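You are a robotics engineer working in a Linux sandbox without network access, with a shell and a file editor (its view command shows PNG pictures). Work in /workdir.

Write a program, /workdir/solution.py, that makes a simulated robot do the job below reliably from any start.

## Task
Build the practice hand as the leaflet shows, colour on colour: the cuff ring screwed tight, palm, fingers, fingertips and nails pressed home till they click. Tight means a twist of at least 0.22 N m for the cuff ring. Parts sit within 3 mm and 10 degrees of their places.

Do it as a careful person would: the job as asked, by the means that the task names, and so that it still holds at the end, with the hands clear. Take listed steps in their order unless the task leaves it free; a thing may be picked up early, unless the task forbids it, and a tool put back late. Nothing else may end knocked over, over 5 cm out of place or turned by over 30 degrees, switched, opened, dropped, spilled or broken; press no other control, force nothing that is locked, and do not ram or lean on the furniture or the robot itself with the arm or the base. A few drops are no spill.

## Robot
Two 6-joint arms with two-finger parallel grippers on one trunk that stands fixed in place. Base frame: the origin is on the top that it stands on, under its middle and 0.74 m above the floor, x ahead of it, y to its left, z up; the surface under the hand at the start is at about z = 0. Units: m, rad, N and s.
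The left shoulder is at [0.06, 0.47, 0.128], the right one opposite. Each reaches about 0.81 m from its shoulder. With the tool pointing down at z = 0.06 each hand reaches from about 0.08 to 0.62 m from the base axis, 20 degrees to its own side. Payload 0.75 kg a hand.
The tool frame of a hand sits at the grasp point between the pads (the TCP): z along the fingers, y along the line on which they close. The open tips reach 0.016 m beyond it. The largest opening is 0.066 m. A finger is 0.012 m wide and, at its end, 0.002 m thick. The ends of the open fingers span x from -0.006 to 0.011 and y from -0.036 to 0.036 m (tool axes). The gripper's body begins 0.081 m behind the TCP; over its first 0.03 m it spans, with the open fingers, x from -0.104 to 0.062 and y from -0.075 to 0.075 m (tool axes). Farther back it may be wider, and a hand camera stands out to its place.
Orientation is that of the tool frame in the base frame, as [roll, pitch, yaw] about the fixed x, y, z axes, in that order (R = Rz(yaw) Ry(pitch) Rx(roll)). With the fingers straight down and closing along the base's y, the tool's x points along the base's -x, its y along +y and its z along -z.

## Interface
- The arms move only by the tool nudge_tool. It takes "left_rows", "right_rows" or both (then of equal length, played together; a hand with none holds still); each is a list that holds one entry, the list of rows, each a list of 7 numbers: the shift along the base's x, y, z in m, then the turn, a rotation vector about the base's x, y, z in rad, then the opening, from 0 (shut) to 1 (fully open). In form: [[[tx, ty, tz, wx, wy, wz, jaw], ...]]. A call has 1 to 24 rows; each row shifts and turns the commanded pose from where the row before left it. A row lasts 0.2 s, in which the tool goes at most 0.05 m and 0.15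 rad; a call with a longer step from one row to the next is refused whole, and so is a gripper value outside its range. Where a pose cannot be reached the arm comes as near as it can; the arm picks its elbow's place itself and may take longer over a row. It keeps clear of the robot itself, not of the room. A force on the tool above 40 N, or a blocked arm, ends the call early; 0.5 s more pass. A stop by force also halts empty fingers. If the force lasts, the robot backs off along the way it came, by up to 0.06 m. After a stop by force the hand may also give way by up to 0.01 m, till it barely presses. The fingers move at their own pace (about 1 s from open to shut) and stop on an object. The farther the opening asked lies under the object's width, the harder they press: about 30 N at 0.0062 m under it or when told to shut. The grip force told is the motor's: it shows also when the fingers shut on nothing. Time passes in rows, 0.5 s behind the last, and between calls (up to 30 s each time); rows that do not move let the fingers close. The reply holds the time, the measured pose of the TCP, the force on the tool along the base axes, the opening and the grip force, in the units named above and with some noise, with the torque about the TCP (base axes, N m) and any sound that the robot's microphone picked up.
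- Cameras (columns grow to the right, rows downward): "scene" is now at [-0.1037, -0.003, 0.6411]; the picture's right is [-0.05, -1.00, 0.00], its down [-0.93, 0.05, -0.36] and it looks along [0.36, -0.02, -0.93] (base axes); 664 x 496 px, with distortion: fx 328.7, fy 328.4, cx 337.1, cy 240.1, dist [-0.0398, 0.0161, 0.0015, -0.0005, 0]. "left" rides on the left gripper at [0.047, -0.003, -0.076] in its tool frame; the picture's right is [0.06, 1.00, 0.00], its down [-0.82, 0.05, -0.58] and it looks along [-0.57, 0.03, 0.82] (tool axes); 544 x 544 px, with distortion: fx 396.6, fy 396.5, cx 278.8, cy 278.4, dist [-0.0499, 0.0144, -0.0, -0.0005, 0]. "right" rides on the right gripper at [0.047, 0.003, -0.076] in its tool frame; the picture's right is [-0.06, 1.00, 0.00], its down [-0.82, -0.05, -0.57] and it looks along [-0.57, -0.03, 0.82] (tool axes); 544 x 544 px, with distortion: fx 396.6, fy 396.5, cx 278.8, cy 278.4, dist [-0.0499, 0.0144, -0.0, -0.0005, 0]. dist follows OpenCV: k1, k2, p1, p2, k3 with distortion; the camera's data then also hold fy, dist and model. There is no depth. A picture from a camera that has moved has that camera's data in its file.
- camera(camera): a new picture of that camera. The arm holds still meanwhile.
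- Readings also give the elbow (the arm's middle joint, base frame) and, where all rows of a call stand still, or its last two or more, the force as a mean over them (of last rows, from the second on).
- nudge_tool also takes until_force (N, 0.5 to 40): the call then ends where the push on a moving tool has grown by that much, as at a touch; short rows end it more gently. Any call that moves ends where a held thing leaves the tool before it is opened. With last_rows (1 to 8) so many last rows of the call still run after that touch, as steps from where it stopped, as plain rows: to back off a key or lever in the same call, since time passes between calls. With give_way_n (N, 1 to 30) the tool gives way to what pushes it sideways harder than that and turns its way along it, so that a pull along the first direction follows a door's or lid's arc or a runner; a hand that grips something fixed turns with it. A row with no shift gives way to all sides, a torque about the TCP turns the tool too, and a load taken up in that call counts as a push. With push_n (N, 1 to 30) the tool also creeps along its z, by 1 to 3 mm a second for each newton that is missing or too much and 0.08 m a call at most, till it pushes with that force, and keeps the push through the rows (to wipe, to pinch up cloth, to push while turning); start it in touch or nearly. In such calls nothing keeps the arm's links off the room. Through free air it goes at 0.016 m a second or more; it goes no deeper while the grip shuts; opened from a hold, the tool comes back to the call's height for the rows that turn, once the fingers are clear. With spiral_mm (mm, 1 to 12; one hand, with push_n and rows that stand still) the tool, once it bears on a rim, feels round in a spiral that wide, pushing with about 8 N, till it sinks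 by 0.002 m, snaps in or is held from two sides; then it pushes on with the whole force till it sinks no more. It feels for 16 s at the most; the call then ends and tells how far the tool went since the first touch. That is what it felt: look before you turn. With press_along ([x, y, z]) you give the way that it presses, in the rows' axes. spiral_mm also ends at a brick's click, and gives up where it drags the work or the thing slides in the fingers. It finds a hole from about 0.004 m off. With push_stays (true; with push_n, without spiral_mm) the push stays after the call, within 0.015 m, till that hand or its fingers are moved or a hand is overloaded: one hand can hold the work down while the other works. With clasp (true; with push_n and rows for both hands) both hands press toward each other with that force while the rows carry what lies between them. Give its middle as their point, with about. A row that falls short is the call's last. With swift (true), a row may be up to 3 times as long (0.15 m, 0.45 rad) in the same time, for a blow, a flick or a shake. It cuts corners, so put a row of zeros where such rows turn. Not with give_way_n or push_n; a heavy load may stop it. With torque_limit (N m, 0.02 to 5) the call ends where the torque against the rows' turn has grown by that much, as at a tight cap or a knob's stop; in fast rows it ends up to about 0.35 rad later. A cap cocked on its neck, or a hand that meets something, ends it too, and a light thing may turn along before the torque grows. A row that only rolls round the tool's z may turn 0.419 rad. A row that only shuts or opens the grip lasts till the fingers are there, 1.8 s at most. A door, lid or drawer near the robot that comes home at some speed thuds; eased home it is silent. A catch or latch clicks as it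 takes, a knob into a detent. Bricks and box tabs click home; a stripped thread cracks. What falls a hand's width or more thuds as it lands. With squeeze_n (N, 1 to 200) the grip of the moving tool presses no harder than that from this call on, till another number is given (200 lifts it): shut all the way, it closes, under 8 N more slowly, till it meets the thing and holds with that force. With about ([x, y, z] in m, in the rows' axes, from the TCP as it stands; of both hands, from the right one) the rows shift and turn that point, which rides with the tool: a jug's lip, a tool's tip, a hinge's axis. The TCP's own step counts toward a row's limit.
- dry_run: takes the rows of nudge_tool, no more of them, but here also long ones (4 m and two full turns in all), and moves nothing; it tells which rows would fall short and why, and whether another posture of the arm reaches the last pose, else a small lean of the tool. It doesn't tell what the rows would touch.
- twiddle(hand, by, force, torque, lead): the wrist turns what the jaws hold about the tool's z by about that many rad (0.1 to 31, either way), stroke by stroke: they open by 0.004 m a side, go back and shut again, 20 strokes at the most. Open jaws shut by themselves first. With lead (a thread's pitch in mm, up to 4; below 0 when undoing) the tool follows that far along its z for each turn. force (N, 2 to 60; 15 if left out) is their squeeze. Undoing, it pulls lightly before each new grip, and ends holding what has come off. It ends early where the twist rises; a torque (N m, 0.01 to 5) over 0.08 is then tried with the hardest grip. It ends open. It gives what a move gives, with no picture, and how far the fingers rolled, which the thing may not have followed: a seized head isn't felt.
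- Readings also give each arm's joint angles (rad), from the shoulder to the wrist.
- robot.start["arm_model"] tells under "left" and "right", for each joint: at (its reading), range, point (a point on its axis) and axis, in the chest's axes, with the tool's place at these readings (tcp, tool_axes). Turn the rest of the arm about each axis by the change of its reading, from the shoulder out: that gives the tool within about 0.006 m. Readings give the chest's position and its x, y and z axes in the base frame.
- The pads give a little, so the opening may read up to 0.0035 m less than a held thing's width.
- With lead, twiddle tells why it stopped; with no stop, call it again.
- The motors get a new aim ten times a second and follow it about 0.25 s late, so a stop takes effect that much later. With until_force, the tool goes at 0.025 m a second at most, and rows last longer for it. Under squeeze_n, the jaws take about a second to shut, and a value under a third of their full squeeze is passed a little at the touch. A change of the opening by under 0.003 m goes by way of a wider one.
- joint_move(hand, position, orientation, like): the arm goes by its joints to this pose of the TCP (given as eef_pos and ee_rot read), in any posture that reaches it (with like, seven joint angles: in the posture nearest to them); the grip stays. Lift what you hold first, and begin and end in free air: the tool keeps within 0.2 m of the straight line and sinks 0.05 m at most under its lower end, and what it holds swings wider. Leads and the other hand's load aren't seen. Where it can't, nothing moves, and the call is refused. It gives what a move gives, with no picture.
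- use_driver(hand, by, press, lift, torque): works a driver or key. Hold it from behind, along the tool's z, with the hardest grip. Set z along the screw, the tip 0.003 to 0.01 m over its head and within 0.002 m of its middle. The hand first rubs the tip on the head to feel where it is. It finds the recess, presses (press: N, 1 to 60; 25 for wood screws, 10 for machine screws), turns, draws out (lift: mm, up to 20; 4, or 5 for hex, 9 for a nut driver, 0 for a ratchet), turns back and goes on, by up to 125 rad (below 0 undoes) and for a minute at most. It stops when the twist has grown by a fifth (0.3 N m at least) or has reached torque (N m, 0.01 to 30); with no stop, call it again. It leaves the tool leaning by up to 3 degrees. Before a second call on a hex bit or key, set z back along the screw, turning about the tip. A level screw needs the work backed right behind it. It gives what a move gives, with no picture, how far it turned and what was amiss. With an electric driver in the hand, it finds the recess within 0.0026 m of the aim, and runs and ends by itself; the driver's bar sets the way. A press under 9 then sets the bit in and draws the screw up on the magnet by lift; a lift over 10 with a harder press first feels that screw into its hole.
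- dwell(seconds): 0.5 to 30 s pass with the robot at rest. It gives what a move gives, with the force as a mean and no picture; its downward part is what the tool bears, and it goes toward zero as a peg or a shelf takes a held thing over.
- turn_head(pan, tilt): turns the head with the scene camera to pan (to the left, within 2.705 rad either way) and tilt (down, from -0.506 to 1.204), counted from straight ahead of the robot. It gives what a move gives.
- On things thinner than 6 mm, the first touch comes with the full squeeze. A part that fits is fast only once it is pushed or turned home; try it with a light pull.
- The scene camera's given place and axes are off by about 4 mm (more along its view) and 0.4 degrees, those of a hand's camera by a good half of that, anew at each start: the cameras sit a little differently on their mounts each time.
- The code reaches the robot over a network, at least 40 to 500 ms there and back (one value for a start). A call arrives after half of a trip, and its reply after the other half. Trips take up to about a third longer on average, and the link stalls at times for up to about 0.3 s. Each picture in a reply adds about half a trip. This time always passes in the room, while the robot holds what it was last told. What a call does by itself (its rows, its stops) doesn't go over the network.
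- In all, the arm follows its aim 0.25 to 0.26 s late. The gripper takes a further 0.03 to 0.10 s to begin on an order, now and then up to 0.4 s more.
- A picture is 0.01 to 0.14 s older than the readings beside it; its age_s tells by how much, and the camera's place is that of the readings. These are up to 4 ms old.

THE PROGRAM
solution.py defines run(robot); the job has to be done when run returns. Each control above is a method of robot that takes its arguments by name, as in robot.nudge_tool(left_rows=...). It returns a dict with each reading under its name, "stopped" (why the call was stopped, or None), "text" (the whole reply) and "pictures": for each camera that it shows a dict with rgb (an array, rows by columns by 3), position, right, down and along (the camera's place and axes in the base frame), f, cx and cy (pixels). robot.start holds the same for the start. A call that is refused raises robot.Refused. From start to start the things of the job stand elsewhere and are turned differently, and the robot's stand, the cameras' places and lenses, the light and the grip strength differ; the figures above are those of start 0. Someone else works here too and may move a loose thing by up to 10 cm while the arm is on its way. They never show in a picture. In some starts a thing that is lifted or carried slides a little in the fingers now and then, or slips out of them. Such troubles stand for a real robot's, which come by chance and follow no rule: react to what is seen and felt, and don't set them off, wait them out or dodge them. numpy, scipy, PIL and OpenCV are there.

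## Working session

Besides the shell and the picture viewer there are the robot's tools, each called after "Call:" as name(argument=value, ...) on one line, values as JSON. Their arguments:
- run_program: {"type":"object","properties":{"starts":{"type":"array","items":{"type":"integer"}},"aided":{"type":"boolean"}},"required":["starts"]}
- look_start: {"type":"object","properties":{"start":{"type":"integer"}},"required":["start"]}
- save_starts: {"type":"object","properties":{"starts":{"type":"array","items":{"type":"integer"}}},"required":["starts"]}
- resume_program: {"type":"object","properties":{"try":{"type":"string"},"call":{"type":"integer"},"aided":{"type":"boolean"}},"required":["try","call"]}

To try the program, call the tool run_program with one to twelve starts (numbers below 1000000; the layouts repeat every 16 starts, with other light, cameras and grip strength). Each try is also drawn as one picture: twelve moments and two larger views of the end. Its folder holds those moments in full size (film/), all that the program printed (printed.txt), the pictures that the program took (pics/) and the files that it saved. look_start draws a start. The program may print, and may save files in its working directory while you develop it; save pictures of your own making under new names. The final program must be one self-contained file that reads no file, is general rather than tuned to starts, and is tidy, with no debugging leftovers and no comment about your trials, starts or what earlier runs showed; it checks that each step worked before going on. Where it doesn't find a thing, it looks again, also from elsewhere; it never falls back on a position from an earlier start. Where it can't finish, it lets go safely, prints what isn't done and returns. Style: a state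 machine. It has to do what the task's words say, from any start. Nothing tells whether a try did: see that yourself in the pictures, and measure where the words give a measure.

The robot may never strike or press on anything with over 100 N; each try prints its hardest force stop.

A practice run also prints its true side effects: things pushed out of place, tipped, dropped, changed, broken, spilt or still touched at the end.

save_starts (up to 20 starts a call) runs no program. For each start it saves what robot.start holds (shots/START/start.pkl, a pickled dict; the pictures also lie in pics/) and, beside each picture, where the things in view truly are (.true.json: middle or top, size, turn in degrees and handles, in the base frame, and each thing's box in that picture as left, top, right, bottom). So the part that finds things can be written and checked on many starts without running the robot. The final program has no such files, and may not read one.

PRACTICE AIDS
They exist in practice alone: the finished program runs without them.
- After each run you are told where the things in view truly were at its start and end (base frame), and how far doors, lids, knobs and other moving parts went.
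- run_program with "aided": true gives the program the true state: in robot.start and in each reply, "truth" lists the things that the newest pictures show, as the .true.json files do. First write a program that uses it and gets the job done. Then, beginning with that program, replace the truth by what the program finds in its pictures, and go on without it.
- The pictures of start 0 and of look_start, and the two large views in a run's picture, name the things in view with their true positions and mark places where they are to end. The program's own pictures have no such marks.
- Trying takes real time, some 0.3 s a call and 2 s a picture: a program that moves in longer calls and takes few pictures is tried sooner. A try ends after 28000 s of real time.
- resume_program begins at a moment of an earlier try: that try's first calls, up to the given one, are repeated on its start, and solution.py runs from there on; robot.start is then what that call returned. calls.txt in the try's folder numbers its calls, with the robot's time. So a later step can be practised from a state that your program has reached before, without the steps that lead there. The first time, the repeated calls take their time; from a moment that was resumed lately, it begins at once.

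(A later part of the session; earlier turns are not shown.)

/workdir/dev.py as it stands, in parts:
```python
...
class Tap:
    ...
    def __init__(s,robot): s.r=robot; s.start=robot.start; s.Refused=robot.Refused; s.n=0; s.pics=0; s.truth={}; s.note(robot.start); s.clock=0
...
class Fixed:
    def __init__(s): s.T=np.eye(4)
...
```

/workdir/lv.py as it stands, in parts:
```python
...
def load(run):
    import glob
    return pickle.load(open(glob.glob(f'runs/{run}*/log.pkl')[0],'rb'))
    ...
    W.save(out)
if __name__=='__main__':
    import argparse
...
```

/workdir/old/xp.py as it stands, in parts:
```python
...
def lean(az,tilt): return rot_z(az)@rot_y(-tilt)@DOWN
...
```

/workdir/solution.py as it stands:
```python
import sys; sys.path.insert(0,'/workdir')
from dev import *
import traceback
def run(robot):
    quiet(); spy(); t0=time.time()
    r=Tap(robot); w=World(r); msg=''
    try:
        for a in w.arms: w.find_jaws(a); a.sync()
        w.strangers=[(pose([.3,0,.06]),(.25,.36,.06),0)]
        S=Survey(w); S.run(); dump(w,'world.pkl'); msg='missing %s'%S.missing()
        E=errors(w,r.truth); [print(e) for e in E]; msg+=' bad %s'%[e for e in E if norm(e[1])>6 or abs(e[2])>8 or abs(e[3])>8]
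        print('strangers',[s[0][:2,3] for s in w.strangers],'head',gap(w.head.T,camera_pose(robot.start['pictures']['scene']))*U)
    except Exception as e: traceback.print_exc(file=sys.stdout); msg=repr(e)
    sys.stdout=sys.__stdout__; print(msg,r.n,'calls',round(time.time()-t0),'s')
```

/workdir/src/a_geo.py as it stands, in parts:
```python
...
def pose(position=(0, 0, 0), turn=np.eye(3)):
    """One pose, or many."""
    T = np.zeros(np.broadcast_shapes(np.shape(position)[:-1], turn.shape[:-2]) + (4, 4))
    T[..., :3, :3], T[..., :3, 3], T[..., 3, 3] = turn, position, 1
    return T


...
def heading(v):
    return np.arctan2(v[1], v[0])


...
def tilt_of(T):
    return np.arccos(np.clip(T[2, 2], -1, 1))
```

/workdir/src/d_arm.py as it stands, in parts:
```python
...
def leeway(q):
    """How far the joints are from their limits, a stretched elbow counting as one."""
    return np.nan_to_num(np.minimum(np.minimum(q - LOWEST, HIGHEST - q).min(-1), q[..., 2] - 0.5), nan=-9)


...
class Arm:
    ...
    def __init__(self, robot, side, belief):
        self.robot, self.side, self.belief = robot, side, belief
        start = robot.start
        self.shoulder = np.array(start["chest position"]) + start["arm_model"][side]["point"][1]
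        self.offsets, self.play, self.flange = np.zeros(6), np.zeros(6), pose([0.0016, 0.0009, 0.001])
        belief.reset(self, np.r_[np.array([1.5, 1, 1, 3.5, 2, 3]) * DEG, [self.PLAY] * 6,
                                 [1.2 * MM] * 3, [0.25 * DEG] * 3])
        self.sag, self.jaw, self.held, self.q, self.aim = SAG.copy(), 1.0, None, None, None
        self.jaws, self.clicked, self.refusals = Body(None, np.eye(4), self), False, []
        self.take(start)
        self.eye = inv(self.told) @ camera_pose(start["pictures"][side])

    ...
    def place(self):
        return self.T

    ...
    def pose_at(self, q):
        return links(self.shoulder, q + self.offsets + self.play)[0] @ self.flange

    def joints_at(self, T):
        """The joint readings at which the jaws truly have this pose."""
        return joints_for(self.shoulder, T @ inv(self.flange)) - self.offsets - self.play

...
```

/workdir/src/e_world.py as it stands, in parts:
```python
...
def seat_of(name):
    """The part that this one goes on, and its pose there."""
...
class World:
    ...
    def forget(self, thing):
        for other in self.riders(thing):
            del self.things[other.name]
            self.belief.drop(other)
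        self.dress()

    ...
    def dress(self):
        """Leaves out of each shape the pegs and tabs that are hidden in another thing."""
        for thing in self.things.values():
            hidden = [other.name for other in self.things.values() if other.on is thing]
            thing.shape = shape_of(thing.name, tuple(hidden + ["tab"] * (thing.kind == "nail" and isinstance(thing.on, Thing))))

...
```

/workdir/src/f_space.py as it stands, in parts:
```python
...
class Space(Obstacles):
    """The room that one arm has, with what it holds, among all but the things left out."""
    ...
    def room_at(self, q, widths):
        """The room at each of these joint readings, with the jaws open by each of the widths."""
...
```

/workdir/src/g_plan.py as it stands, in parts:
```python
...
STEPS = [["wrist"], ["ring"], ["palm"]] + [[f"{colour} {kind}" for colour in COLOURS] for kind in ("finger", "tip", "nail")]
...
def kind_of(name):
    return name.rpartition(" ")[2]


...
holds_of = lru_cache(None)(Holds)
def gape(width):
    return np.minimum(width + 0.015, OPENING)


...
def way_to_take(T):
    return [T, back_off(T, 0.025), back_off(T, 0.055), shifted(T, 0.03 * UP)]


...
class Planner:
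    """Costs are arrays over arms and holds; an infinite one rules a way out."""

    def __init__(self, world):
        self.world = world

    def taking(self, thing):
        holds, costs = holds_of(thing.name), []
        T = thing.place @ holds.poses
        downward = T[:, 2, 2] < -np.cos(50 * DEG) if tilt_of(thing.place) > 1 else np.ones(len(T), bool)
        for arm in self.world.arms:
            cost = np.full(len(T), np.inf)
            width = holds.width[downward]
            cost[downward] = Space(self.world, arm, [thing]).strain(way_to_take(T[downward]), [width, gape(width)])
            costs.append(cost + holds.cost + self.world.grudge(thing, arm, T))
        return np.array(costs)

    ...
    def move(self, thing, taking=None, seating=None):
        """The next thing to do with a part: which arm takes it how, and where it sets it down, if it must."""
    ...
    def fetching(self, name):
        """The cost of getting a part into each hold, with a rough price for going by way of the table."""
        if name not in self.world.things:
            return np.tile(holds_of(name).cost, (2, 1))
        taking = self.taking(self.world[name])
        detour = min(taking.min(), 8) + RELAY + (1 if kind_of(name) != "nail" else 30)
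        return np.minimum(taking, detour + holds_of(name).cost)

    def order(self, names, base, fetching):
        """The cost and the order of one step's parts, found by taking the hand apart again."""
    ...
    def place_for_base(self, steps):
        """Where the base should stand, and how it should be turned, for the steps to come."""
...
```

```bash
cd /workdir; ls runs/028_start14 | grep -v '^o_' ; head -16 runs/028_start14/calls.txt | cut -c1-200; cat runs/028_start14/printed.txt | cut -c1-400 | head; for r in 013 016; do echo == $r; cat runs/${r}_start8/solution.py | cut -c1-240; done
```

```text
calls.txt
film
film.png
log.txt
pics
printed.txt
solution.py
world.pkl
1 0.1 s camera
2 0.9 s joint_move
3 0.9 s camera
4 1.8 s joint_move
5 3.9 s nudge_tool
6 7.1 s nudge_tool
7 7.1 s camera
8 16.2 s nudge_tool
9 16.3 s camera
10 20.9 s nudge_tool
11 26.3 s nudge_tool
12 27.6 s nudge_tool
13 27.7 s camera
14 36.0 s nudge_tool
15 36.1 s camera
16 40.2 s nudge_tool
missing [] bad [('base', [57.6, 30.8, -0.0], 4, 0), ('blue finger', [21.9, -3.9, -0.5], -1, 0), ('green finger', [22.6, -5.1, -0.0], -1, 0), ('red tip', [23.3, -4.5, -9.9], -2, 0), ('yellow finger', [21.2, -1.1, -0.5], -2, 0), ('red finger', [19.6, 2.1, -0.5], -2, 0), ('blue tip', [18.8, 4.1, -0.5], -3, 0), ('yellow tip', [25.1, -8.5, 6.8], 0, 9), ('green tip', [6.8, -14.9, -0.5], 2, 0), ('wrist',
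== 013
import sys; sys.path.insert(0,'/workdir')
from xp import *
def spiral(w,a,name,F=10,mm=4,n=2,**kw):
    a.send([np.r_[np.zeros(6),a.jaw]]*n,push_n=F,spiral_mm=mm,press_along=[0,0,-1],**kw); a.slack[:]=0; rep(w,a,name,'spiral t=%.1f'%w.robot.clock)
def run(robot):
  quiet()
  try:
    w=load(robot,'011','wristover'); L,R=w.arms; print(robot.start['clock'])
    spiral(w,L,'wrist'); w.belief.loosen(w['wrist'],[.001]*3+[.03]*3); look(w,L,['base','wrist'],'sp',200); rep(w,L,'wrist','looked')
    L.call('dwell',seconds=.5); rep(w,L,'wrist','dwell')
    L.grip(.85); w.put('wrist',seat_of('wrist')[1],SEATED*5,w['base']); L.held=None
    L.go(shifted(L.T,[0,0,.05])); look(w,L,['wrist','base'],'after',200); rep(w,L,'wrist','after')
    travel(L,pose([.25,.35,.25],lean(-.5,0)))
    # ring
    t=w['ring']; w.belief.loosen(t,[.002,.002,0,0,0,0]); az=heading(t.place[:3,3]-R.shoulder)-heading(t.place[:3,0])
    G=grasp([0,0,.0075],az,0,.0105); G=pose([0,0,G[2,3]],G[:3,:3])
    pick(w,R,'ring',G,1.0)
    def over(h):
        T=hover(w,R,'ring',h); c=seat(w,'ring')[:3,3]; d=heading(c-R.shoulder)-heading(-T[:3,0])
        return pose(c)@pose(turn=rot_z(d))@pose(-c)@T
    travel(R,over(.08),.16); look(w,R,['base','ring','wrist'],'over',250); rep(w,R,'ring','over')
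    R.go(over(.060)); look(w,R,['base','ring','wrist'],'over',250); rep(w,R,'ring','over')
    for h in (.052,.046,.03,.018,.014):
        R.go(over(h)); rep(w,R,'ring','h%g'%h)
    look(w,R,['base','ring','wrist'],'at',250); rep(w,R,'ring','at')
    save(w,'ringover')
    R.send([np.r_[np.zeros(6),0]]*8,push_n=4,press_along=[0,0,-1]); rep(w,R,'ring','push')
    look(w,R,['base','ring'],'on',250); rep(w,R,'ring','on')
    save(w,'ringon')
    for k in range(3):
        R.call('twiddle',hand='right',by=8,force=20,torque=.3,lead=2.0); R.jaw=R.width/OPENING; print(R.reply['text'][:600]); rep(w,R,'ring','twiddled'); R.picture(); print(w.robot.truth['ring'],w.robot.truth['base'])
  finally: sheet()
== 016
import sys; sys.path.insert(0,'/workdir')
from xp import *
def run(robot):
  quiet()
  try:
    w=load(robot,'013','ringon'); L,R=w.arms; t=w['ring']; G=inv(t.T)
    def st(tag,pic=False):
        s=''
        if pic:
            R.picture(); T=w.robot.truth; s='ring %s %s base %s %s rel %s'%(T['ring']['foot_top_z'][0],T['ring']['yaw'],T['base']['centre'][:2],T['base']['yaw'],(T['ring']['yaw']-T['base']['yaw'])%360)
        print(w.robot.n,tag,'q6 %.1f'%(R.q[5]/DEG),'Tz',R.reply['right_torque'],'F',R.force,'off',off(w,'ring')[:3],s)
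    def turn(by,pace=1,**kw):
        return R.follow([R.q+[0,0,0,0,0,by]],pace=pace,**kw)
    def again():
        R.grip(1); w.put('ring',pose([0,0,.022]),[.0005,.0005,.002,.01,.01,.01],w['base']); w.belief.loosen(w['base'],[.002,.002,0,0,0,.05])
        def at(h,q6):
            Rr=lean(heading(w['base'].place[:3,3]-R.shoulder)-q6,0)
            return pose(w['ring'].place[:3,3]+[0,0,G[2,3]+h]+Rr@[R.flange[0,3],0,0],Rr)
        R.go(shifted(R.T,[0,0,.03])); R.follow([R.joints_at(at(.03,-2.85))]); look(w,R,['ring','base','wrist'],'again',250); tr(w,'ring','base'); print(w['base'].T[:3,3],heading(w['base'].T[:3,0])/DEG,t.T[:3,3]*1e3)
        R.go(at(.008,-2.85)); R.go(at(0,-2.85)); settle(R,at(0,-2.85),[0,0,.01],.001,2); R.grip(0); w.move_to(t,R,SEATED); st('gripped')
    turn(2.85-R.q[5],1,torque_limit=.2); st('first')
    again()
    for k in range(6):
        ok=turn(.95,torque_limit=.15); st('turn',k%2)
    again()
    for k in range(4):
        ok=turn(.95,torque_limit=.15); st('turn',k%2)
    save(w,'ringnear')
    for k in range(30):
        turn(.08 if k<4 else .04); st('creep',1)
        if R.reply['right_torque'][2]>.7: break
  finally: sheet()
```

```bash
cd /workdir; cat runs/016_start8/log.txt | cut -c1-200 | head -70; sed -n 1,60p runs/021_start8/log.txt | cut -c1-200
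```

```text
76 first q6 162.9 Tz [0.09, -0.25, 0.09] F [-3.6 -6.6  1.8] off [-0.43 -1.4   3.05] 
 look 81 again True | ring m0.66 n250 d[ 0.8 -0.6  0.8 -0.2  0.1 -0.4] | base m0.84 n244 d[ 0.6 -0.7 -0.1 -0.2  0.1 -0.3] | wrist m0.63 n281 d[ 0.7 -0.7 -0.1 -0.1  0.1 -0.3]
   TRUE ring ([0.197, -0.03, 0.03], 46.0, 0, [0.022, 0.037])
   TRUE base ([0.197, -0.03, 0.019], 76.0, 0, [0.0, 0.038])
[ 0.2  -0.03 -0.  ] 77.24897892121675 [ 0.1 -0.1 22.9]
 settle 2 [-0.01  1.89  1.39] [ 0.37 -0.26  0.03]
86 gripped q6 -163.7 Tz [-0.13, 0.06, -0.06] F [ 1.6  1.5 -2. ] off [ 0.1 -0.1  3.9] 
87 turn q6 -107.7 Tz [0.31, 0.16, 0.11] F [-3.2 -7.7 -3.6] off [-2.4   2.41  5.44] 
89 turn q6 -51.6 Tz [0.25, 0.23, 0.11] F [-2.9 -7.5 -3.9] off [-3.36  3.04  5.4 ] ring 0.022 -63.0 base [0.194, -0.033] 72.0 rel 225.0
90 turn q6 3.9 Tz [0.21, 0.46, 0.08] F [-3.3 -9.2 -6.2] off [-4.76  5.17  7.81] 
92 turn q6 59.4 Tz [0.47, 0.35, 0.03] F [-1.7 -8.3 -4.8] off [-1.53  4.84  9.79] ring 0.024 -172.0 base [0.193, -0.031] 72.0 rel 116.0
93 turn q6 114.9 Tz [0.39, 0.1, 0.08] F [-2.6 -9.7 -8. ] off [-3.29  2.43  5.22] 
95 turn q6 169.9 Tz [-0.02, 0.8, 0.08] F [ -4.2 -10.2  -2.9] off [-2.37  4.58  8.98] ring 0.022 79.0 base [0.192, -0.03] 75.0 rel 4.0
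 look 100 again True | ring m0.66 n241 d[-3.9  0.2 -0.9  0.   0.  -0.8] | base m0.85 n241 d[-4.1  0.2 -0.  -0.1  0.1 -0.8] | wrist m0.69 n282 d[-4.1  0.3 -0.  -0.1  0.1 -0.7]
   TRUE ring ([0.193, -0.03, 0.028], 79.0, 0, [0.02, 0.035])
   TRUE base ([0.193, -0.03, 0.019], 75.0, 0, [0.0, 0.038])
[ 0.19 -0.03 -0.  ] 76.5005549535375 [ 0.02 -0.2  21.17]
 settle 0 [0.61 0.4  0.07] [-0.04 -0.46 -0.14]
103 gripped q6 -164.3 Tz [-0.03, 0.16, 0.05] F [-0.5 -0.7  7. ] off [ 0.02 -0.2   2.17] 
104 turn q6 -110.3 Tz [0.54, -0.06, 0.08] F [-1.8 -3.6  0.5] off [-0.17 -0.06  1.45] 
106 turn q6 -56.2 Tz [0.49, -0.36, 0.07] F [-2.2 -2.1  0.5] off [-0.42  0.02  1.07] ring 0.02 -28.0 base [0.193, -0.03] 75.0 rel 257.0
107 turn q6 -1.8 Tz [0.28, 0.03, 0.12] F [-0.3 -0.6 -0.7] off [-0.58  0.27  0.46] 
109 turn q6 53.1 Tz [0.7, 0.16, 0.06] F [-1.1 -0.7  0.6] off [-0.41  0.54  0.34] ring 0.019 -138.0 base [0.193, -0.03] 75.0 rel 147.0
CHECKPOINT ringnear call 109 pics 7
111 creep q6 57.3 Tz [0.71, 0.02, 0.13] F [-0.6 -1.1  0.1] off [-0.42  0.57  0.22] ring 0.019 -142.0 base [0.193, -0.03] 75.0 rel 143.0
113 creep q6 61.9 Tz [0.35, 0.21, 0.08] F [1.5 3.5 2. ] off [-0.43  0.57  0.13] ring 0.019 -147.0 base [0.193, -0.03] 75.0 rel 138.0
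115 creep q6 66.7 Tz [0.42, 0.18, 0.14] F [1.2 3.4 1.5] off [-0.38  0.57  0.13] ring 0.019 -151.0 base [0.193, -0.03] 75.0 rel 134.0
117 creep q6 71.2 Tz [0.53, 0.15, 0.19] F [-0.9 -0.5  0.1] off [-0.42  0.54  0.03] ring 0.019 -156.0 base [0.193, -0.03] 75.0 rel 129.0
119 creep q6 73.2 Tz [0.35, 0.11, 0.26] F [0.4 3.4 1.7] off [-0.4   0.54  0.03] ring 0.019 -158.0 base [0.193, -0.03] 75.0 rel 127.0
121 creep q6 75.2 Tz [0.59, -0.07, 0.39] F [-0.9 -1.9  0.4] off [-0.39  0.55  0.02] ring 0.019 -160.0 base [0.193, -0.03] 75.0 rel 125.0
123 creep q6 77.3 Tz [0.5, -0.06, 0.43] F [-0.1 -2.  -0.3] off [-0.34  0.54 -0.07] ring 0.019 -162.0 base [0.193, -0.03] 75.0 rel 123.0
125 creep q6 80.2 Tz [0.11, 0.04, 0.42] F [1.1 4.5 2.2] off [-0.46  0.24  0.03] ring 0.019 -163.0 base [0.193, -0.03] 75.0 rel 122.0
127 creep q6 82.4 Tz [0.28, -0.07, 0.33] F [ 0.   0.  -0.2] off [-0.45  0.67 -0.07] ring 0.019 -163.0 base [0.193, -0.03] 75.0 rel 122.0
129 creep q6 84.5 Tz [0.37, -0.1, 0.33] F [-0.5 -2.  -0.7] off [-0.35  0.81 -0.18] ring 0.019 -163.0 base [0.193, -0.03] 74.0 rel 123.0
131 creep q6 86.8 Tz [0.36, -0.06, 0.46] F [ 0.8 -1.2 -0.2] off [-0.39  0.65 -0.17] ring 0.019 -163.0 base [0.193, -0.031] 74.0 rel 123.0
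133 creep q6 88.7 Tz [0.55, -0.16, 0.56] F [-1.7 -2.2 -0.1] off [-0.73  0.69 -0.29] ring 0.019 -164.0 base [0.193, -0.031] 74.0 rel 122.0
135 creep q6 91.3 Tz [0.36, -0.11, 0.59] F [0.7 0.9 1. ] off [-1.21  0.47 -0.18] ring 0.019 -165.0 base [0.193, -0.031] 74.0 rel 121.0
137 creep q6 93.4 Tz [0.29, -0.11, 0.7] F [-0.4 -0.9  1.5] off [-1.33  0.54 -0.29] ring 0.019 -167.0 base [0.192, -0.031] 73.0 rel 120.0
139 creep q6 95.6 Tz [0.4, -0.17, 0.69] F [-1.  -1.8  2.8] off [-1.27  1.28 -0.49] ring 0.019 -168.0 base [0.192, -0.031] 72.0 rel 120.0
141 creep q6 97.5 Tz [0.17, -0.05, 0.75] F [0.8 2.  2.2] off [-1.33  1.55 -0.49] ring 0.019 -169.0 base [0.192, -0.031] 71.0 rel 120.0
 look 151 far True | green finger m0.81 n272 d[ 0.4 -0.3  0.7 -0.  -0.1 -0.1]
 look 153 near True | green finger m0.81 n303 d[-0.1 -0.1 -0.9  0.   0.1  0.2]
 settle 1 [-0.47  0.02 -0.04] [-0.02 -0.05 -0.11]
 gripped 0.0174 31.0 in hand [ 0.74  0.19 -0.61 -0.    0.11 -0.2 ]
 look 159 held True | green finger m0.61 n197 d[ 0.1 -0.3 -0.3 -0.2 -0.1  0.2]
   in hand [ 0.71 -0.05 -0.21  0.04 -0.07 -0.5 ] [0.15 0.14 0.2  0.76 0.39 1.19]
 look 163 over True | palm m0.79 n195 d[-0.3 -0.9  0.3  0.   0.1 -1.1] | green finger m0.64 n197 d[ 0.   0.  -0.  -0.  -0.  -0.3]
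  163 over off [ 1.52  0.66 45.2  -0.4  -0.35  0.46] F [-3.6  7.  -3. ] T [-0.08, 0.05, 0.06] w 0.0174
 look 165 over True | palm m0.78 n218 d[-0.1  0.  -0.1  0.   0.  -0.1] | green finger m0.63 n196 d[ 0.   0.  -0.  -0.   0.  -0.3]
  165 over off [ 0.51 -1.5  20.65 -0.44 -0.22  0.08] F [ 0.  -0.6  3. ] T [0.11, 0.02, 0.07] w 0.0174
   doubt [0.64 0.65 0.35]
 settle 3 [-1.08  1.01 -0.3 ] [0.29 0.25 0.13]
  169 ready off [-0.27 -1.45 11.3  -0.37  0.11 -0.13] F [ 0.6 -0.9 -1.1] T [0.09, 0.0, -0.01] w 0.0174
  170 enter off [-1.93 -1.12  9.18 -0.51  0.63 -0.24] F [ 1.9 -2.2  6.2] T [0.07, -0.11, -0.07] w 0.0174
  171 down off [-2.32 -1.32  9.1  -0.76  1.04  0.12] F [ 2.4 -3.  12.2] T [0.17, 0.04, 0.01] w 0.0174
  171 touched off [-2.31 -1.31  9.01 -0.75  1.03  0.12] F [ 2.4 -3.  12.2] T [0.17, 0.04, 0.01] w 0.0174
 look 172 in True | palm m0.83 n200 d[-0.2  0.1 -0.   0.1  0.  -0. ] | green finger m0.62 n189 d[-0.   0.  -0.  -0.   0.  -0.2]
  172 looked off [-2.27 -1.37  9.03 -0.8   1.07 -0.04] F [ 2.4 -3.  12.2] T [0.17, 0.04, 0.01] w 0.0174
   TRUE green finger ([0.18, -0.038, 0.198], 58.0, 1, [0.171, 0.225])
 look 175 over True | palm m0.80 n205 d[0.  0.1 0.1 0.  0.  0. ] | green finger m0.63 n195 d[ 0.   0.  -0.  -0.  -0.1 -0.2]
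  175 over off [ 0.66  0.92 18.2   0.07 -0.22 -0.33] F [-2.6  6.6 -2.2] T [-0.09, 0.01, -0.01] w 0.0174
   doubt [0.53 0.55 0.33]
 settle 1 [ 0.69 -0.17  2.08] [-0.1  -0.08  0.01]
  177 ready off [-0.23  0.68  8.92  0.12 -0.05 -0.01] F [ 2.  -5.2  2.5] T [0.07, 0.02, 0.0] w 0.0174
  178 enter off [ 0.26 -0.56  5.21 -0.17  0.46  0.  ] F [ 0.5 -1.7  1.8] T [0.09, 0.05, 0.0] w 0.0174
   [179 nudge_tool] heard: snap
  179 down off [ 0.43 -0.11  0.15 -0.22  0.07  0.01] F [-1.2  5.   3.5] T [-0.03, -0.03, -0.04] w 0.0174
 look 180 in True | palm m0.76 n213 d[ 0.  -0.  -0.2  0.  -0.  -0. ] | green finger m0.58 n177 d[-0.1 -0.1 -0.  -0.1  0.1 -0.3]
  180 looked off [ 0.32 -0.08  0.38 -0.16  0.23 -0.24] F [-1.2  5.   3.5] T [-0.03, -0.03, -0.04] w 0.0174
   TRUE green finger ([0.181, -0.036, 0.189], 58.0, 0, [0.162, 0.216])
 look 185 free True | green finger m0.83 n227 d[ 0.5  0.6  0.4  0.1 -0.1  0.1]
  185 looked off [ 0.01 -0.02  0.   -0.    0.01  0.1 ] F [-1.3  1.5 -0.7] T [-0.02, 0.04, 0.02] w 0.0363
   TRUE green finger ([0.181, -0.036, 0.189], 58.0, 0, [0.162, 0.216])
 look 188 far True | green tip m0.79 n266 d[ 1.4 -0.5  0.1 -0.  -0.   0.3]
 look 190 near True | green tip m0.77 n286 d[ 0.2 -0.2 -0.1 -0.1  0.  -0.1]
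 settle 1 [-0.09 -0.26  0.3 ] [-0.09  0.13 -0.25]
 gripped 0.0164 30.6 in hand [ 0.35  0.51 -0.79  0.03  0.03  0.33]
 look 196 held True | green tip m0.82 n187 d[ 0.1 -0.5 -0.4  0.  -0.   0.2]
   in hand [ 0.82  0.08 -0.64 -0.03 -0.01  0.17] [0.17 0.16 0.28 0.38 0.63 0.59]
 look 200 over True | green finger m0.76 n171 d[-0.1 -0.2  0.  -0.   0.   0.1] | green tip m0.75 n189 d[ 0.   0.1 -0.  -0.   0.   0. ]
  200 over off [ 1.08  0.01 42.49  0.15 -0.58 -0.39] F [ 1.  -0.8 -0.5] T [-0.01, -0.05, 0.09] w 0.0164
 look 202 over True | green finger m0.80 n219 d[ 0.1  0.1  0.   0.   0.  -0. ] | green tip m0.75 n185 d[ 0.   0.  -0.   0.   0.   0.1]
  202 over off [-0.61  0.02 12.54  0.57 -0.53 -0.47] F [ 4.9 -8.9  2.8] T [0.08, 0.04, 0.03] w 0.0164
   doubt [0.56 0.61 0.47]
 settle 0 [0.33 0.5  0.25] [-0.75 -0.19  0.36]
  203 ready off [-0.6   0.03 10.75  0.56 -0.53 -0.36] F [ 3.2 -8.8  3.5] T [0.02, 0.04, -0.03] w 0.0164
  204 enter off [ 0.3  -0.05  3.57  0.11 -0.13  0.  ] F [ 1.9 -7.6  3.3] T [0.15, -0.02, 0.04] w 0.0164
  205 down off [ 0.03 -0.32  1.78 -0.13  0.21  0.18] F [ 2.5 -6.6  4.4] T [0.1, -0.02, 0.05] w 0.0164
 look 206 in True | green finger m0.74 n216 d[-0.  -0.1 -0.1  0.   0.   0.1] | green tip m0.69 n194 d[-0.   0.1 -0.  -0.   0.2  0.1]
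  206 looked off [ 0.16 -0.18  1.86 -0.06  0.33  0.2 ] F [ 2.5 -6.6  4.4] T [0.1, -0.02, 0.05] w 0.0164
   TRUE green tip ([0.18, -0.037, 0.23], 57.0, 0, [0.208, 0.251])
   [207 nudge_tool] heard: snap
  207 push 2.5 off [ 0.62  0.29  1.12 -0.41 -0.01  0.17] F [ 2.4 -7.6  5.5] T [0.02, 0.2, 0.03] w 0.0164
 look 208 pushed True | green finger m0.74 n207 d[-0.3 -0.2  0.  -0.   0.  -0. ] | green tip m0.70 n203 d[0.  0.2 0.1 0.  0.4 0.2]
  208 looked off [ 1.14  0.19  1.24 -0.09  0.16  0.36] F [ 2.4 -7.6  5.5] T [0.02, 0.2, 0.03] w 0.0164
   TRUE green tip ([0.18, -0.036, 0.229], 57.0, 0, [0.208, 0.251])
 look 213 free True | green tip m0.78 n244 d[ 0.3  0.4  0.6  0.1 -0.  -0. ]
  213 looked off [ 0.05  0.01  0.01  0.01 -0.06 -0.05] F [ 3.3 -4.5  3.4] T [0.12, 0.02, 0.05] w 0.0366
   TRUE green tip ([0.181, -0.037, 0.229], 57.0, 0, [0.208, 0.251])
CHECKPOINT tip call 215 pics 17
```

```bash
cd /workdir; cat > t.py <<'E'
from dev import *
for f in sorted(glob.glob('runs/02[68]*/world.pkl')):
    w,n,tr=pickle.load(open(f,'rb'))
    print(f[5:17],n,'base',w['base'].place[:2,3],round(heading(w['base'].place[:3,0])/DEG),'nb',w['nail board'].place[:2,3],round(heading(w['nail board'].place[:3,0])/DEG),'fb',w['finger board'].place[:2,3],'leaf',w['leaflet'].place[:2,3] if 'leaflet' in w.things else None, len(w.strangers))
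E
python3 t.py
```

```text
026_start10/ 60 base [0.3 0. ] 52 nb [ 0.23 -0.26] -90 fb [0.25 0.23] leaf [ 0.42 -0.04] 0
026_start3/w 58 base [0.27 0.01] -141 nb [ 0.26 -0.23] -90 fb [0.25 0.24] leaf [ 0.42 -0.04] 0
028_start0/w 56 base [ 0.16 -0.01] 76 nb [ 0.27 -0.23] -89 fb [0.25 0.23] leaf [0.42 0.07] 0
028_start1/w 58 base [0.25 0.  ] -44 nb [ 0.2  -0.28] -93 fb [0.25 0.23] leaf [ 0.43 -0.01] 0
028_start11/ 59 base [ 0.21 -0.09] -90 nb [ 0.28 -0.32] -94 fb [0.23 0.2 ] leaf [ 0.42 -0.03] 0
028_start12/ 66 base [ 0.09 -0.23] 93 nb [ 0.23 -0.27] -92 fb [0.24 0.24] leaf [0.39 0.03] 0
028_start13/ 59 base [0.23 0.02] 168 nb [ 0.21 -0.24] -95 fb [0.2  0.28] leaf [0.36 0.14] 0
028_start14/ 60 base [ 0.22 -0.03] -83 nb [ 0.2  -0.28] -97 fb [0.25 0.27] leaf [ 0.42 -0.07] 0
028_start2/w 54 base [0.13 0.05] 1 nb [0.13 0.26] 87 fb [ 0.1  -0.18] leaf [-0.06  0.04] 0
028_start7/w 64 base [0.17 0.02] -102 nb [ 0.34 -0.26] -79 fb [0.24 0.23] leaf [ 0.44 -0.01] 0
```

```bash
cd /workdir; python3 - <<'E'
import re
s=open('src/g_plan.py').read()
s=s.replace("costs.append(cost + holds.cost + self.world.grudge(thing, arm, T))","costs.append(cost + holds.cost + self.grudge(thing, arm))")
s=s.replace("""    def __init__(self, world):
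        self.world = world

    def taking""","""    def __init__(self, world):
        self.world, self.failures = world, []

    def grudge(self, thing, arm):
        \"\"\"What speaks against each hold on the part, because one like it has failed.\"\"\"
        poses, cost = holds_of(thing.name).poses, 0.0
        for name, other, hold in self.failures:
            if name == thing.name and other is arm:
                cost = cost + 2.5 * np.exp(-((poses - hold.pose)[:, :3, :3] ** 2).sum((1, 2)) / 0.3)
        return cost

    def taking""")
open('src/g_plan.py','w').write(s)
E
cat > tp.py <<'E'
from dev import *
def loadw(f):
    w,n,tr=pickle.load(open(f,'rb'))
    for a in w.arms:
        a.refusals=getattr(a,'refusals',[]); a.q=PARKED.copy(); a.T=a.pose_at(a.q)
    w.dress()
    return w
def desc(m,t):
    R=m.hold.pose[:3,:3]; return '%s %.1f lean%d b%d%s'%(m.arm.side[0],m.cost,round(np.arccos(-R[2,2])/DEG)*(1 if R[2,0]>-1e-6 else -1),round(heading(-R[:,1])/DEG+90)%360,'' if m.stance is None else ' ->(%.2f,%.2f)'%tuple(m.stance[:2,3]))
if __name__=='__main__':
  for f in sorted(glob.glob('runs/02[68]*/world.pkl')):
    if sys.argv[1:] and f.split('start')[1].split('/')[0] not in sys.argv[1:]: continue
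    w=loadw(f); P=Planner(w); t0=time.time()
    total,B=P.place_for_base(STEPS); print('==',f[5:17],'total %.1f'%total,'base',w['base'].place[:2,3],round(heading(w['base'].place[:3,0])/DEG),'->',B[:2,3],round(heading(B[:3,0])/DEG),'%.0fs'%(time.time()-t0))
    w['base'].T=B
    for step in STEPS:
        left=list(step); t0=time.time(); out=[]
        while left:
            name=P.order(left,B,{n:P.fetching(n) for n in left})[1][0]; t=w[name]
            for k in range(4):
                m=P.move(t); out.append(name.split()[0]+':'+desc(m,t))
                if m.stance is None or not np.isfinite(m.cost): break
                w.put(name,m.stance,STANDING,None)
            p,T=seat_of(name); w.put(name,T,SEATED,w[p]); left.remove(name)
        print('  ',kind_of(step[0]),' | '.join(out),'%.0fs'%(time.time()-t0))
E
timeout 550 python3 tp.py 0 3
```

```text
== 026_start3/w total 39.0 base [0.27 0.01] -141 -> [ 0.25 -0.02] 69 40s
   wrist wrist:l 0.3 lean-12 b180 0s
   ring ring:r 2.9 lean0 b70 0s
   palm palm:r 0.6 lean-24 b0 0s
   finger red:l 0.9 lean-12 b190 | yellow:l 1.2 lean-24 b160 | purple:l 1.0 lean-12 b180 | green:l inf lean15 b0 | blue:l 0.8 lean-12 b180 3s
   tip red:l 2.8 lean15 b0 | purple:l 6.9 lean-35 b230 | yellow:l 1.1 lean-24 b180 | green:l 1.2 lean-24 b170 | blue:l 1.5 lean-12 b170 3s
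   nail purple:r 1.1 lean-16 b0 | green:r 0.7 lean-8 b0 | blue:r 5.7 lean-32 b180 ->(0.23,-0.28) | blue:r 0.4 lean-16 b0 | yellow:r 0.3 lean-16 b0 | red:r 0.2 lean-24 b0 0s
== 028_start0/w total 16.8 base [ 0.16 -0.01] 76 -> [ 0.17 -0.03] 76 52s
   wrist wrist:r 0.3 lean-12 b0 0s
   ring ring:r 3.4 lean0 b70 0s
   palm palm:r 0.2 lean-12 b0 0s
   finger purple:l 1.0 lean-12 b180 | red:l 0.6 lean-12 b180 | blue:l 0.8 lean-12 b180 | yellow:l 1.3 lean-24 b150 | green:l 0.7 lean-12 b180 5s
   tip red:l 2.2 lean15 b0 | purple:r 1.4 lean-24 b0 | yellow:l 1.2 lean-24 b180 | green:l 0.9 lean-24 b180 | blue:l 1.1 lean-24 b180 5s
   nail purple:r 0.7 lean-8 b0 | green:r 0.1 lean-16 b0 | blue:r 4.4 lean-16 b180 ->(0.23,-0.19) | blue:r 0.4 lean-8 b0 | yellow:r 0.3 lean-16 b0 | red:r 0.2 lean-24 b0 0s
```

```bash
cd /workdir; export OMP_NUM_THREADS=1 OPENBLAS_NUM_THREADS=1; (timeout 550 python3 tp.py 10 1 11 12 > v/a.txt 2>&1 & timeout 550 python3 tp.py 13 2 7 14 > v/b.txt 2>&1; wait); cat v/a.txt v/b.txt
```

```text
== 026_start10/ total 29.1 base [0.3 0. ] 52 -> [ 0.27 -0.02] 52 38s
   wrist wrist:l 0.3 lean-12 b180 0s
   ring ring:r 3.4 lean0 b0 0s
   palm palm:r 4.2 lean-64 b90 0s
   finger red:l 0.9 lean-24 b180 | green:l 0.8 lean-24 b190 | purple:l 1.0 lean-12 b180 | blue:r 1.2 lean-12 b0 | yellow:r 1.1 lean0 b180 5s
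   tip blue:r 1.1 lean-12 b0 | purple:l 1.4 lean-24 b180 | green:l 1.5 lean-24 b190 | yellow:l 5.5 lean-24 b10 ->(0.05,-0.16) | yellow:r 1.0 lean-24 b0 | red:l 2.2 lean-35 b300 5s
   nail purple:r 1.8 lean-16 b0 | blue:r 0.6 lean-16 b0 | green:r 0.3 lean-16 b0 | yellow:r 0.3 lean-16 b0 | red:r 0.2 lean-16 b0 0s
== 028_start1/w total 62.1 base [0.25 0.  ] -44 -> [ 0.21 -0.  ] 56 40s
   wrist wrist:l 0.3 lean-12 b180 0s
   ring ring:r 12.7 lean-30 b220 ->(0.35,0.02) | ring:r 3.2 lean0 b70 1s
   palm palm:r 0.0 lean0 b0 0s
   finger purple:l 1.0 lean-12 b180 | red:l 0.5 lean-12 b180 | blue:l 0.8 lean-12 b180 | yellow:l 1.0 lean-12 b170 | green:l 0.7 lean-12 b180 4s
   tip purple:l 1.3 lean-12 b180 | blue:l 1.1 lean-12 b180 | green:l 0.9 lean-12 b180 | yellow:r 1.0 lean-12 b0 | red:l 2.2 lean-35 b300 4s
   nail purple:r 1.5 lean-16 b0 | blue:r 1.4 lean-16 b0 | green:r 0.9 lean-16 b0 | yellow:r 10.8 lean-55 b270 ->(0.17,-0.18) | yellow:r 0.3 lean-16 b0 | red:r 0.6 lean-16 b0 0s
== 028_start11/ total 22.2 base [ 0.21 -0.09] -90 -> [ 0.18 -0.06] -40 39s
   wrist wrist:l 0.4 lean0 b180 0s
   ring ring:r 3.1 lean0 b70 0s
   palm palm:r 4.4 lean-72 b90 0s
   finger purple:l 1.1 lean-24 b0 | green:r 2.1 lean-24 b110 | blue:l 2.0 lean-24 b0 | red:r 0.6 lean-12 b20 | yellow:l 0.8 lean-12 b0 4s
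   tip purple:l 3.4 lean-24 b320 | blue:r 3.9 lean-55 b90 | green:l 2.2 lean-24 b320 | yellow:r 1.0 lean-12 b0 | red:l 0.8 lean-24 b350 4s
   nail green:r 0.1 lean-16 b180 | purple:r 0.3 lean-16 b180 | blue:r 0.3 lean-16 b180 | yellow:r 0.5 lean-8 b0 | red:r 0.2 lean-16 b0 0s
== 028_start12/ total 25.6 base [ 0.09 -0.23] 93 -> [ 0.09 -0.19] -67 30s
   wrist wrist:r 0.7 lean-24 b0 0s
   ring ring:r 3.5 lean0 b160 0s
   palm palm:r 4.4 lean-58 b270 0s
   finger purple:r 1.0 lean-12 b180 | blue:r 0.8 lean-12 b0 | yellow:l 1.6 lean-35 b340 | green:r 0.7 lean-12 b0 | red:l 0.6 lean-24 b0 4s
   tip blue:l 2.7 lean-55 b330 | green:l 2.0 lean-45 b0 | purple:r 1.4 lean-12 b180 | yellow:r 1.2 lean-12 b10 | red:l 0.7 lean-24 b0 3s
   nail red:r 0.8 lean0 b180 | green:r 0.3 lean-24 b180 | purple:r 0.3 lean-16 b180 | blue:r 0.7 lean0 b180 | yellow:r 0.7 lean0 b180 0s
== 028_start13/ total 96.1 base [0.23 0.02] 168 -> [0.21 0.  ] -82 47s
   wrist wrist:l 0.3 lean-12 b0 0s
   ring ring:r 3.3 lean0 b120 0s
   palm palm:r 0.0 lean0 b0 0s
   finger purple:l 1.0 lean-24 b0 | red:l 1.1 lean-12 b170 | blue:l 1.0 lean-24 b350 | green:l 0.7 lean-12 b0 | yellow:l 1.5 lean-24 b10 5s
   tip purple:l 1.3 lean-12 b0 | blue:r 2.7 lean-24 b140 | green:l 0.9 lean-12 b0 | yellow:l 1.4 lean-24 b340 | red:l 0.9 lean-24 b10 4s
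   nail purple:r 0.3 lean-16 b180 | green:r 0.1 lean-16 b180 | blue:r 0.3 lean-16 b180 | yellow:r 6.0 lean-16 b0 ->(0.17,-0.29) | yellow:r 1.8 lean-16 b180 | red:l inf lean24 b0 0s
== 028_start14/ total 72.9 base [ 0.22 -0.03] -83 -> [ 0.22 -0.03] -33 42s
   wrist wrist:l 0.3 lean-12 b0 0s
   ring ring:r 3.2 lean0 b140 0s
   palm palm:r 0.0 lean0 b0 0s
   finger purple:r 1.1 lean-24 b0 | red:l 0.9 lean-12 b170 | blue:l 0.8 lean-12 b0 | green:l 0.7 lean-12 b0 | yellow:l 0.7 lean-12 b0 6s
   tip purple:l 2.6 lean-24 b350 | blue:r 1.8 lean-12 b50 | green:l 1.0 lean-24 b0 | yellow:l inf lean15 b0 | red:l 2.4 lean-35 b60 4s
   nail purple:r 0.4 lean-8 b180 | green:r 0.1 lean-16 b180 | blue:r 0.3 lean-16 b180 | yellow:l inf lean24 b0 | red:r 0.3 lean-16 b0 0s
== 028_start2/w total 15.5 base [0.13 0.05] 1 -> [0.14 0.07] 21 31s
   wrist wrist:l 0.3 lean-12 b0 0s
   ring ring:l 3.3 lean0 b110 0s
   palm palm:l 0.0 lean0 b180 0s
   finger purple:r 1.1 lean-24 b0 | red:r 0.6 lean-12 b0 | green:l 0.9 lean-24 b190 | blue:l 0.9 lean-12 b180 | yellow:r 0.8 lean-24 b0 5s
   tip blue:l 1.4 lean-24 b350 | green:l 4.1 lean-35 b310 | purple:l 1.6 lean-12 b180 | yellow:r 1.2 lean-24 b0 | red:r 0.7 lean-12 b0 5s
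   nail purple:l 0.4 lean-16 b180 | green:l 0.1 lean-16 b180 | blue:l 0.4 lean-24 b180 | yellow:l 0.5 lean-16 b0 | red:l 0.2 lean-16 b0 0s
== 028_start7/w total 21.5 base [0.17 0.02] -102 -> [ 0.15 -0.  ] 8 42s
   wrist wrist:l 0.3 lean-12 b180 0s
   ring ring:r 13.2 lean-30 b300 ->(0.21,-0.33) | ring:r 3.4 lean0 b90 1s
   palm palm:r 0.0 lean0 b180 0s
   finger red:l 0.6 lean-12 b180 | green:l 2.2 lean15 b200 | purple:l 1.0 lean-12 b180 | blue:r 1.0 lean-24 b170 | yellow:l 0.8 lean-12 b0 4s
   tip blue:r 1.2 lean-12 b0 | yellow:r 2.9 lean-55 b70 | purple:l 1.3 lean-12 b180 | green:l 1.0 lean-24 b0 | red:l 0.7 lean-12 b0 4s
   nail purple:r 0.8 lean-8 b0 | blue:r 0.3 lean-16 b0 | green:r 0.3 lean-16 b0 | yellow:r 0.3 lean-16 b0 | red:r 0.3 lean-16 b0 0s
```

```bash
cd /workdir; export OMP_NUM_THREADS=1 OPENBLAS_NUM_THREADS=1; cat > t.py <<'E'
from tp import *
def why(w,name):
    P=Planner(w); t=w[name]; h=holds_of(name); print(name,t.place[:3,3],'tilt',tilt_of(t.place)/DEG,'axis',t.place[:3,2],'y',t.place[:3,1])
    T=t.place@h.poses
    for a in w.arms:
        S=Space(w,a,[t]); q=a.joints_at(np.array(way_to_take(T))); lw=leeway(q).min(0)
        ok=lw>0.02
        if ok.any():
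            room=np.array([S.room_at(x[ok],[h.width[ok],gape(h.width[ok])]) for x in q])
            for k in np.argsort(-room.min(0))[:5]: i=np.nonzero(ok)[0][k]; print('  ',a.side,'lean',h.lean[i],'b',h.bearing[i]*10,'room',room[:,k]*1e3,'lw %.2f'%lw[i],'toolz',T[i][:3,2],'tcp',T[i][:3,3]*1e3)
        else: print('  ',a.side,'no reach',lw.max())
w=loadw('runs/026_start3/world.pkl'); why(w,'green finger')
w=loadw('runs/028_start14/world.pkl'); why(w,'yellow tip'); why(w,'yellow nail')
w=loadw('runs/028_start13/world.pkl'); w.forget(w['palm']); why(w,'red nail')
w=loadw('runs/028_start1/world.pkl'); w.forget(w['palm']); why(w,'yellow nail')
E
python3 t.py
```

```text
green finger [0.31 0.26 0.01] tilt 91.29727526235511 axis [ 0.99 -0.11 -0.02] y [0.04 0.18 0.98]
   left lean 66.0 b 280 room [-1.49  3.89 21.53  4.83] lw 0.68 toolz [-0.43  0.04 -0.9 ] tcp [349.81 256.57  17.05]
   left lean 60.0 b 280 room [-2.42  4.25 21.33  4.8 ] lw 0.57 toolz [-0.52  0.05 -0.85] tcp [350.7  256.47  16.28]
   left lean 66.0 b 270 room [-2.44  7.5  25.88  6.05] lw 0.74 toolz [-0.44 -0.12 -0.89] tcp [349.98 258.14  16.9 ]
   left lean 60.0 b 270 room [-2.67  7.5  25.57  5.56] lw 0.63 toolz [-0.53 -0.1  -0.84] tcp [350.86 257.9   16.14]
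   left lean 55.0 b 270 room [-2.81  7.59 25.35  5.2 ] lw 0.53 toolz [-0.6  -0.08 -0.79] tcp [351.52 257.7   15.45]
   right no reach -9.0
yellow tip [0.21 0.2  0.02] tilt 99.01258363650234 axis [-0.97  0.19 -0.16] y [-0.11 -0.91 -0.4 ]
   left lean 66.0 b 20 room [-0.07 23.56 30.   26.72] lw 0.64 toolz [ 0.55 -0.05 -0.84] tcp [181.09 204.64  22.57]
   left lean 60.0 b 20 room [-0.52 14.03 30.   24.26] lw 0.62 toolz [ 0.63 -0.07 -0.78] tcp [180.33 204.84  21.69]
   left lean 60.0 b 10 room [-0.92 11.92 30.   22.27] lw 0.73 toolz [ 0.65  0.08 -0.75] tcp [180.09 203.42  21.48]
   left lean 66.0 b 10 room [-1.6  18.49 30.   23.76] lw 0.76 toolz [ 0.57  0.11 -0.81] tcp [180.83 203.1   22.34]
   left lean 60.0 b 30 room [-1.88 14.24 30.   24.64] lw 0.50 toolz [ 0.6  -0.21 -0.77] tcp [180.61 206.26  21.66]
   right lean 66.0 b 340 room [-4.27  3.2   6.85 10.53] lw 0.25 toolz [ 0.61  0.52 -0.59] tcp [180.4  198.98  20.12]
   right lean 66.0 b 350 room [-5.47  8.54 12.48 13.98] lw 0.14 toolz [ 0.61  0.4  -0.69] tcp [180.48 200.23  21.09]
   right lean 66.0 b 330 room [-10.7   -4.55  -6.78   7.19] lw 0.29 toolz [ 0.62  0.63 -0.47] tcp [180.39 197.92  18.95]
   right lean 60.0 b 340 room [ -7.56  -7.6  -11.47   0.4 ] lw 0.18 toolz [ 0.69  0.48 -0.54] tcp [179.7  199.64  19.44]
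   right lean 60.0 b 330 room [-17.79 -17.11 -21.36  -5.82] lw 0.23 toolz [ 0.7   0.58 -0.43] tcp [179.68 198.67  18.37]
yellow nail [ 0.16 -0.38  0.02] tilt 0.6341980651177267 axis [-0.01 -0.    1.  ] y [ 0.99 -0.12  0.01]
   left no reach -9.0
   right lean -24.0 b 180 room [-0.94  3.84 10.59 -0.29] lw 0.55 toolz [-0.04 -0.4  -0.91] tcp [ 155.37 -369.77   50.83]
   right lean 32.0 b 0 room [-1.22  4.94 13.09 -0.79] lw 0.21 toolz [-0.06 -0.52 -0.85] tcp [ 154.95 -372.99   52.54]
   right lean 55.0 b 270 room [-1.06 -2.35 12.14 -1.06] lw 0.06 toolz [-0.81  0.1  -0.58] tcp [ 166.25 -376.57   37.1 ]
   right lean 24.0 b 0 room [-7.34  0.86 10.53 -1.97] lw 0.27 toolz [-0.04 -0.4  -0.91] tcp [ 154.81 -374.13   52.77]
   right lean -12.0 b 180 room [-7.7  -2.07  6.88 -2.61] lw 0.46 toolz [-0.01 -0.2  -0.98] tcp [ 155.18 -371.2    51.82]
red nail [ 0.18 -0.24  0.02] tilt 0.1535990371307954 axis [-0.  0.  1.] y [ 1.   -0.09  0.  ]
   left no reach -9.0
   right lean 0.0 b 180 room [18. 30. 30. 30.] lw 0.75 toolz [ 0. -0. -1.] tcp [ 175.25 -239.1    52.5 ]
   right lean 0.0 b 0 room [17.99 30.   30.   30.  ] lw 0.29 toolz [ 0. -0. -1.] tcp [ 174.83 -243.89   52.5 ]
   right lean 8.0 b 0 room [17.45 30.   30.   30.  ] lw 0.22 toolz [-0.01 -0.14 -0.99] tcp [ 174.93 -242.75   52.75]
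   right lean 8.0 b 180 room [17.34 30.   30.   30.  ] lw 0.66 toolz [ 0.01  0.14 -0.99] tcp [ 175.15 -240.24   52.75]
   right lean -12.0 b 180 room [17.24 30.   30.   30.  ] lw 0.84 toolz [-0.02 -0.21 -0.98] tcp [ 175.4  -237.5    51.82]
yellow nail [ 0.16 -0.38  0.02] tilt 0.36604223468577696 axis [ 0.01 -0.    1.  ] y [ 1.   -0.05 -0.01]
   left no reach -9.0
   right lean 62.0 b 270 room [ 0.64 10.32  5.88  0.63] lw 0.15 toolz [-0.88  0.05 -0.46] tcp [ 168.23 -375.73   35.61]
   right lean 55.0 b 270 room [ 0.36  9.   16.06  0.35] lw 0.18 toolz [-0.82  0.04 -0.57] tcp [ 167.1  -375.67   36.92]
   right lean -24.0 b 180 room [-1.71  3.5  10.85 -0.36] lw 0.56 toolz [-0.03 -0.41 -0.91] tcp [ 156.01 -369.61   50.83]
   right lean 32.0 b 0 room [-1.97  4.65 13.21 -0.79] lw 0.13 toolz [-0.03 -0.53 -0.85] tcp [ 155.84 -372.85   52.56]
   right lean 24.0 b 0 room [-5.37  0.98 10.8  -1.56] lw 0.20 toolz [-0.03 -0.41 -0.91] tcp [ 155.78 -373.99   52.78]
```

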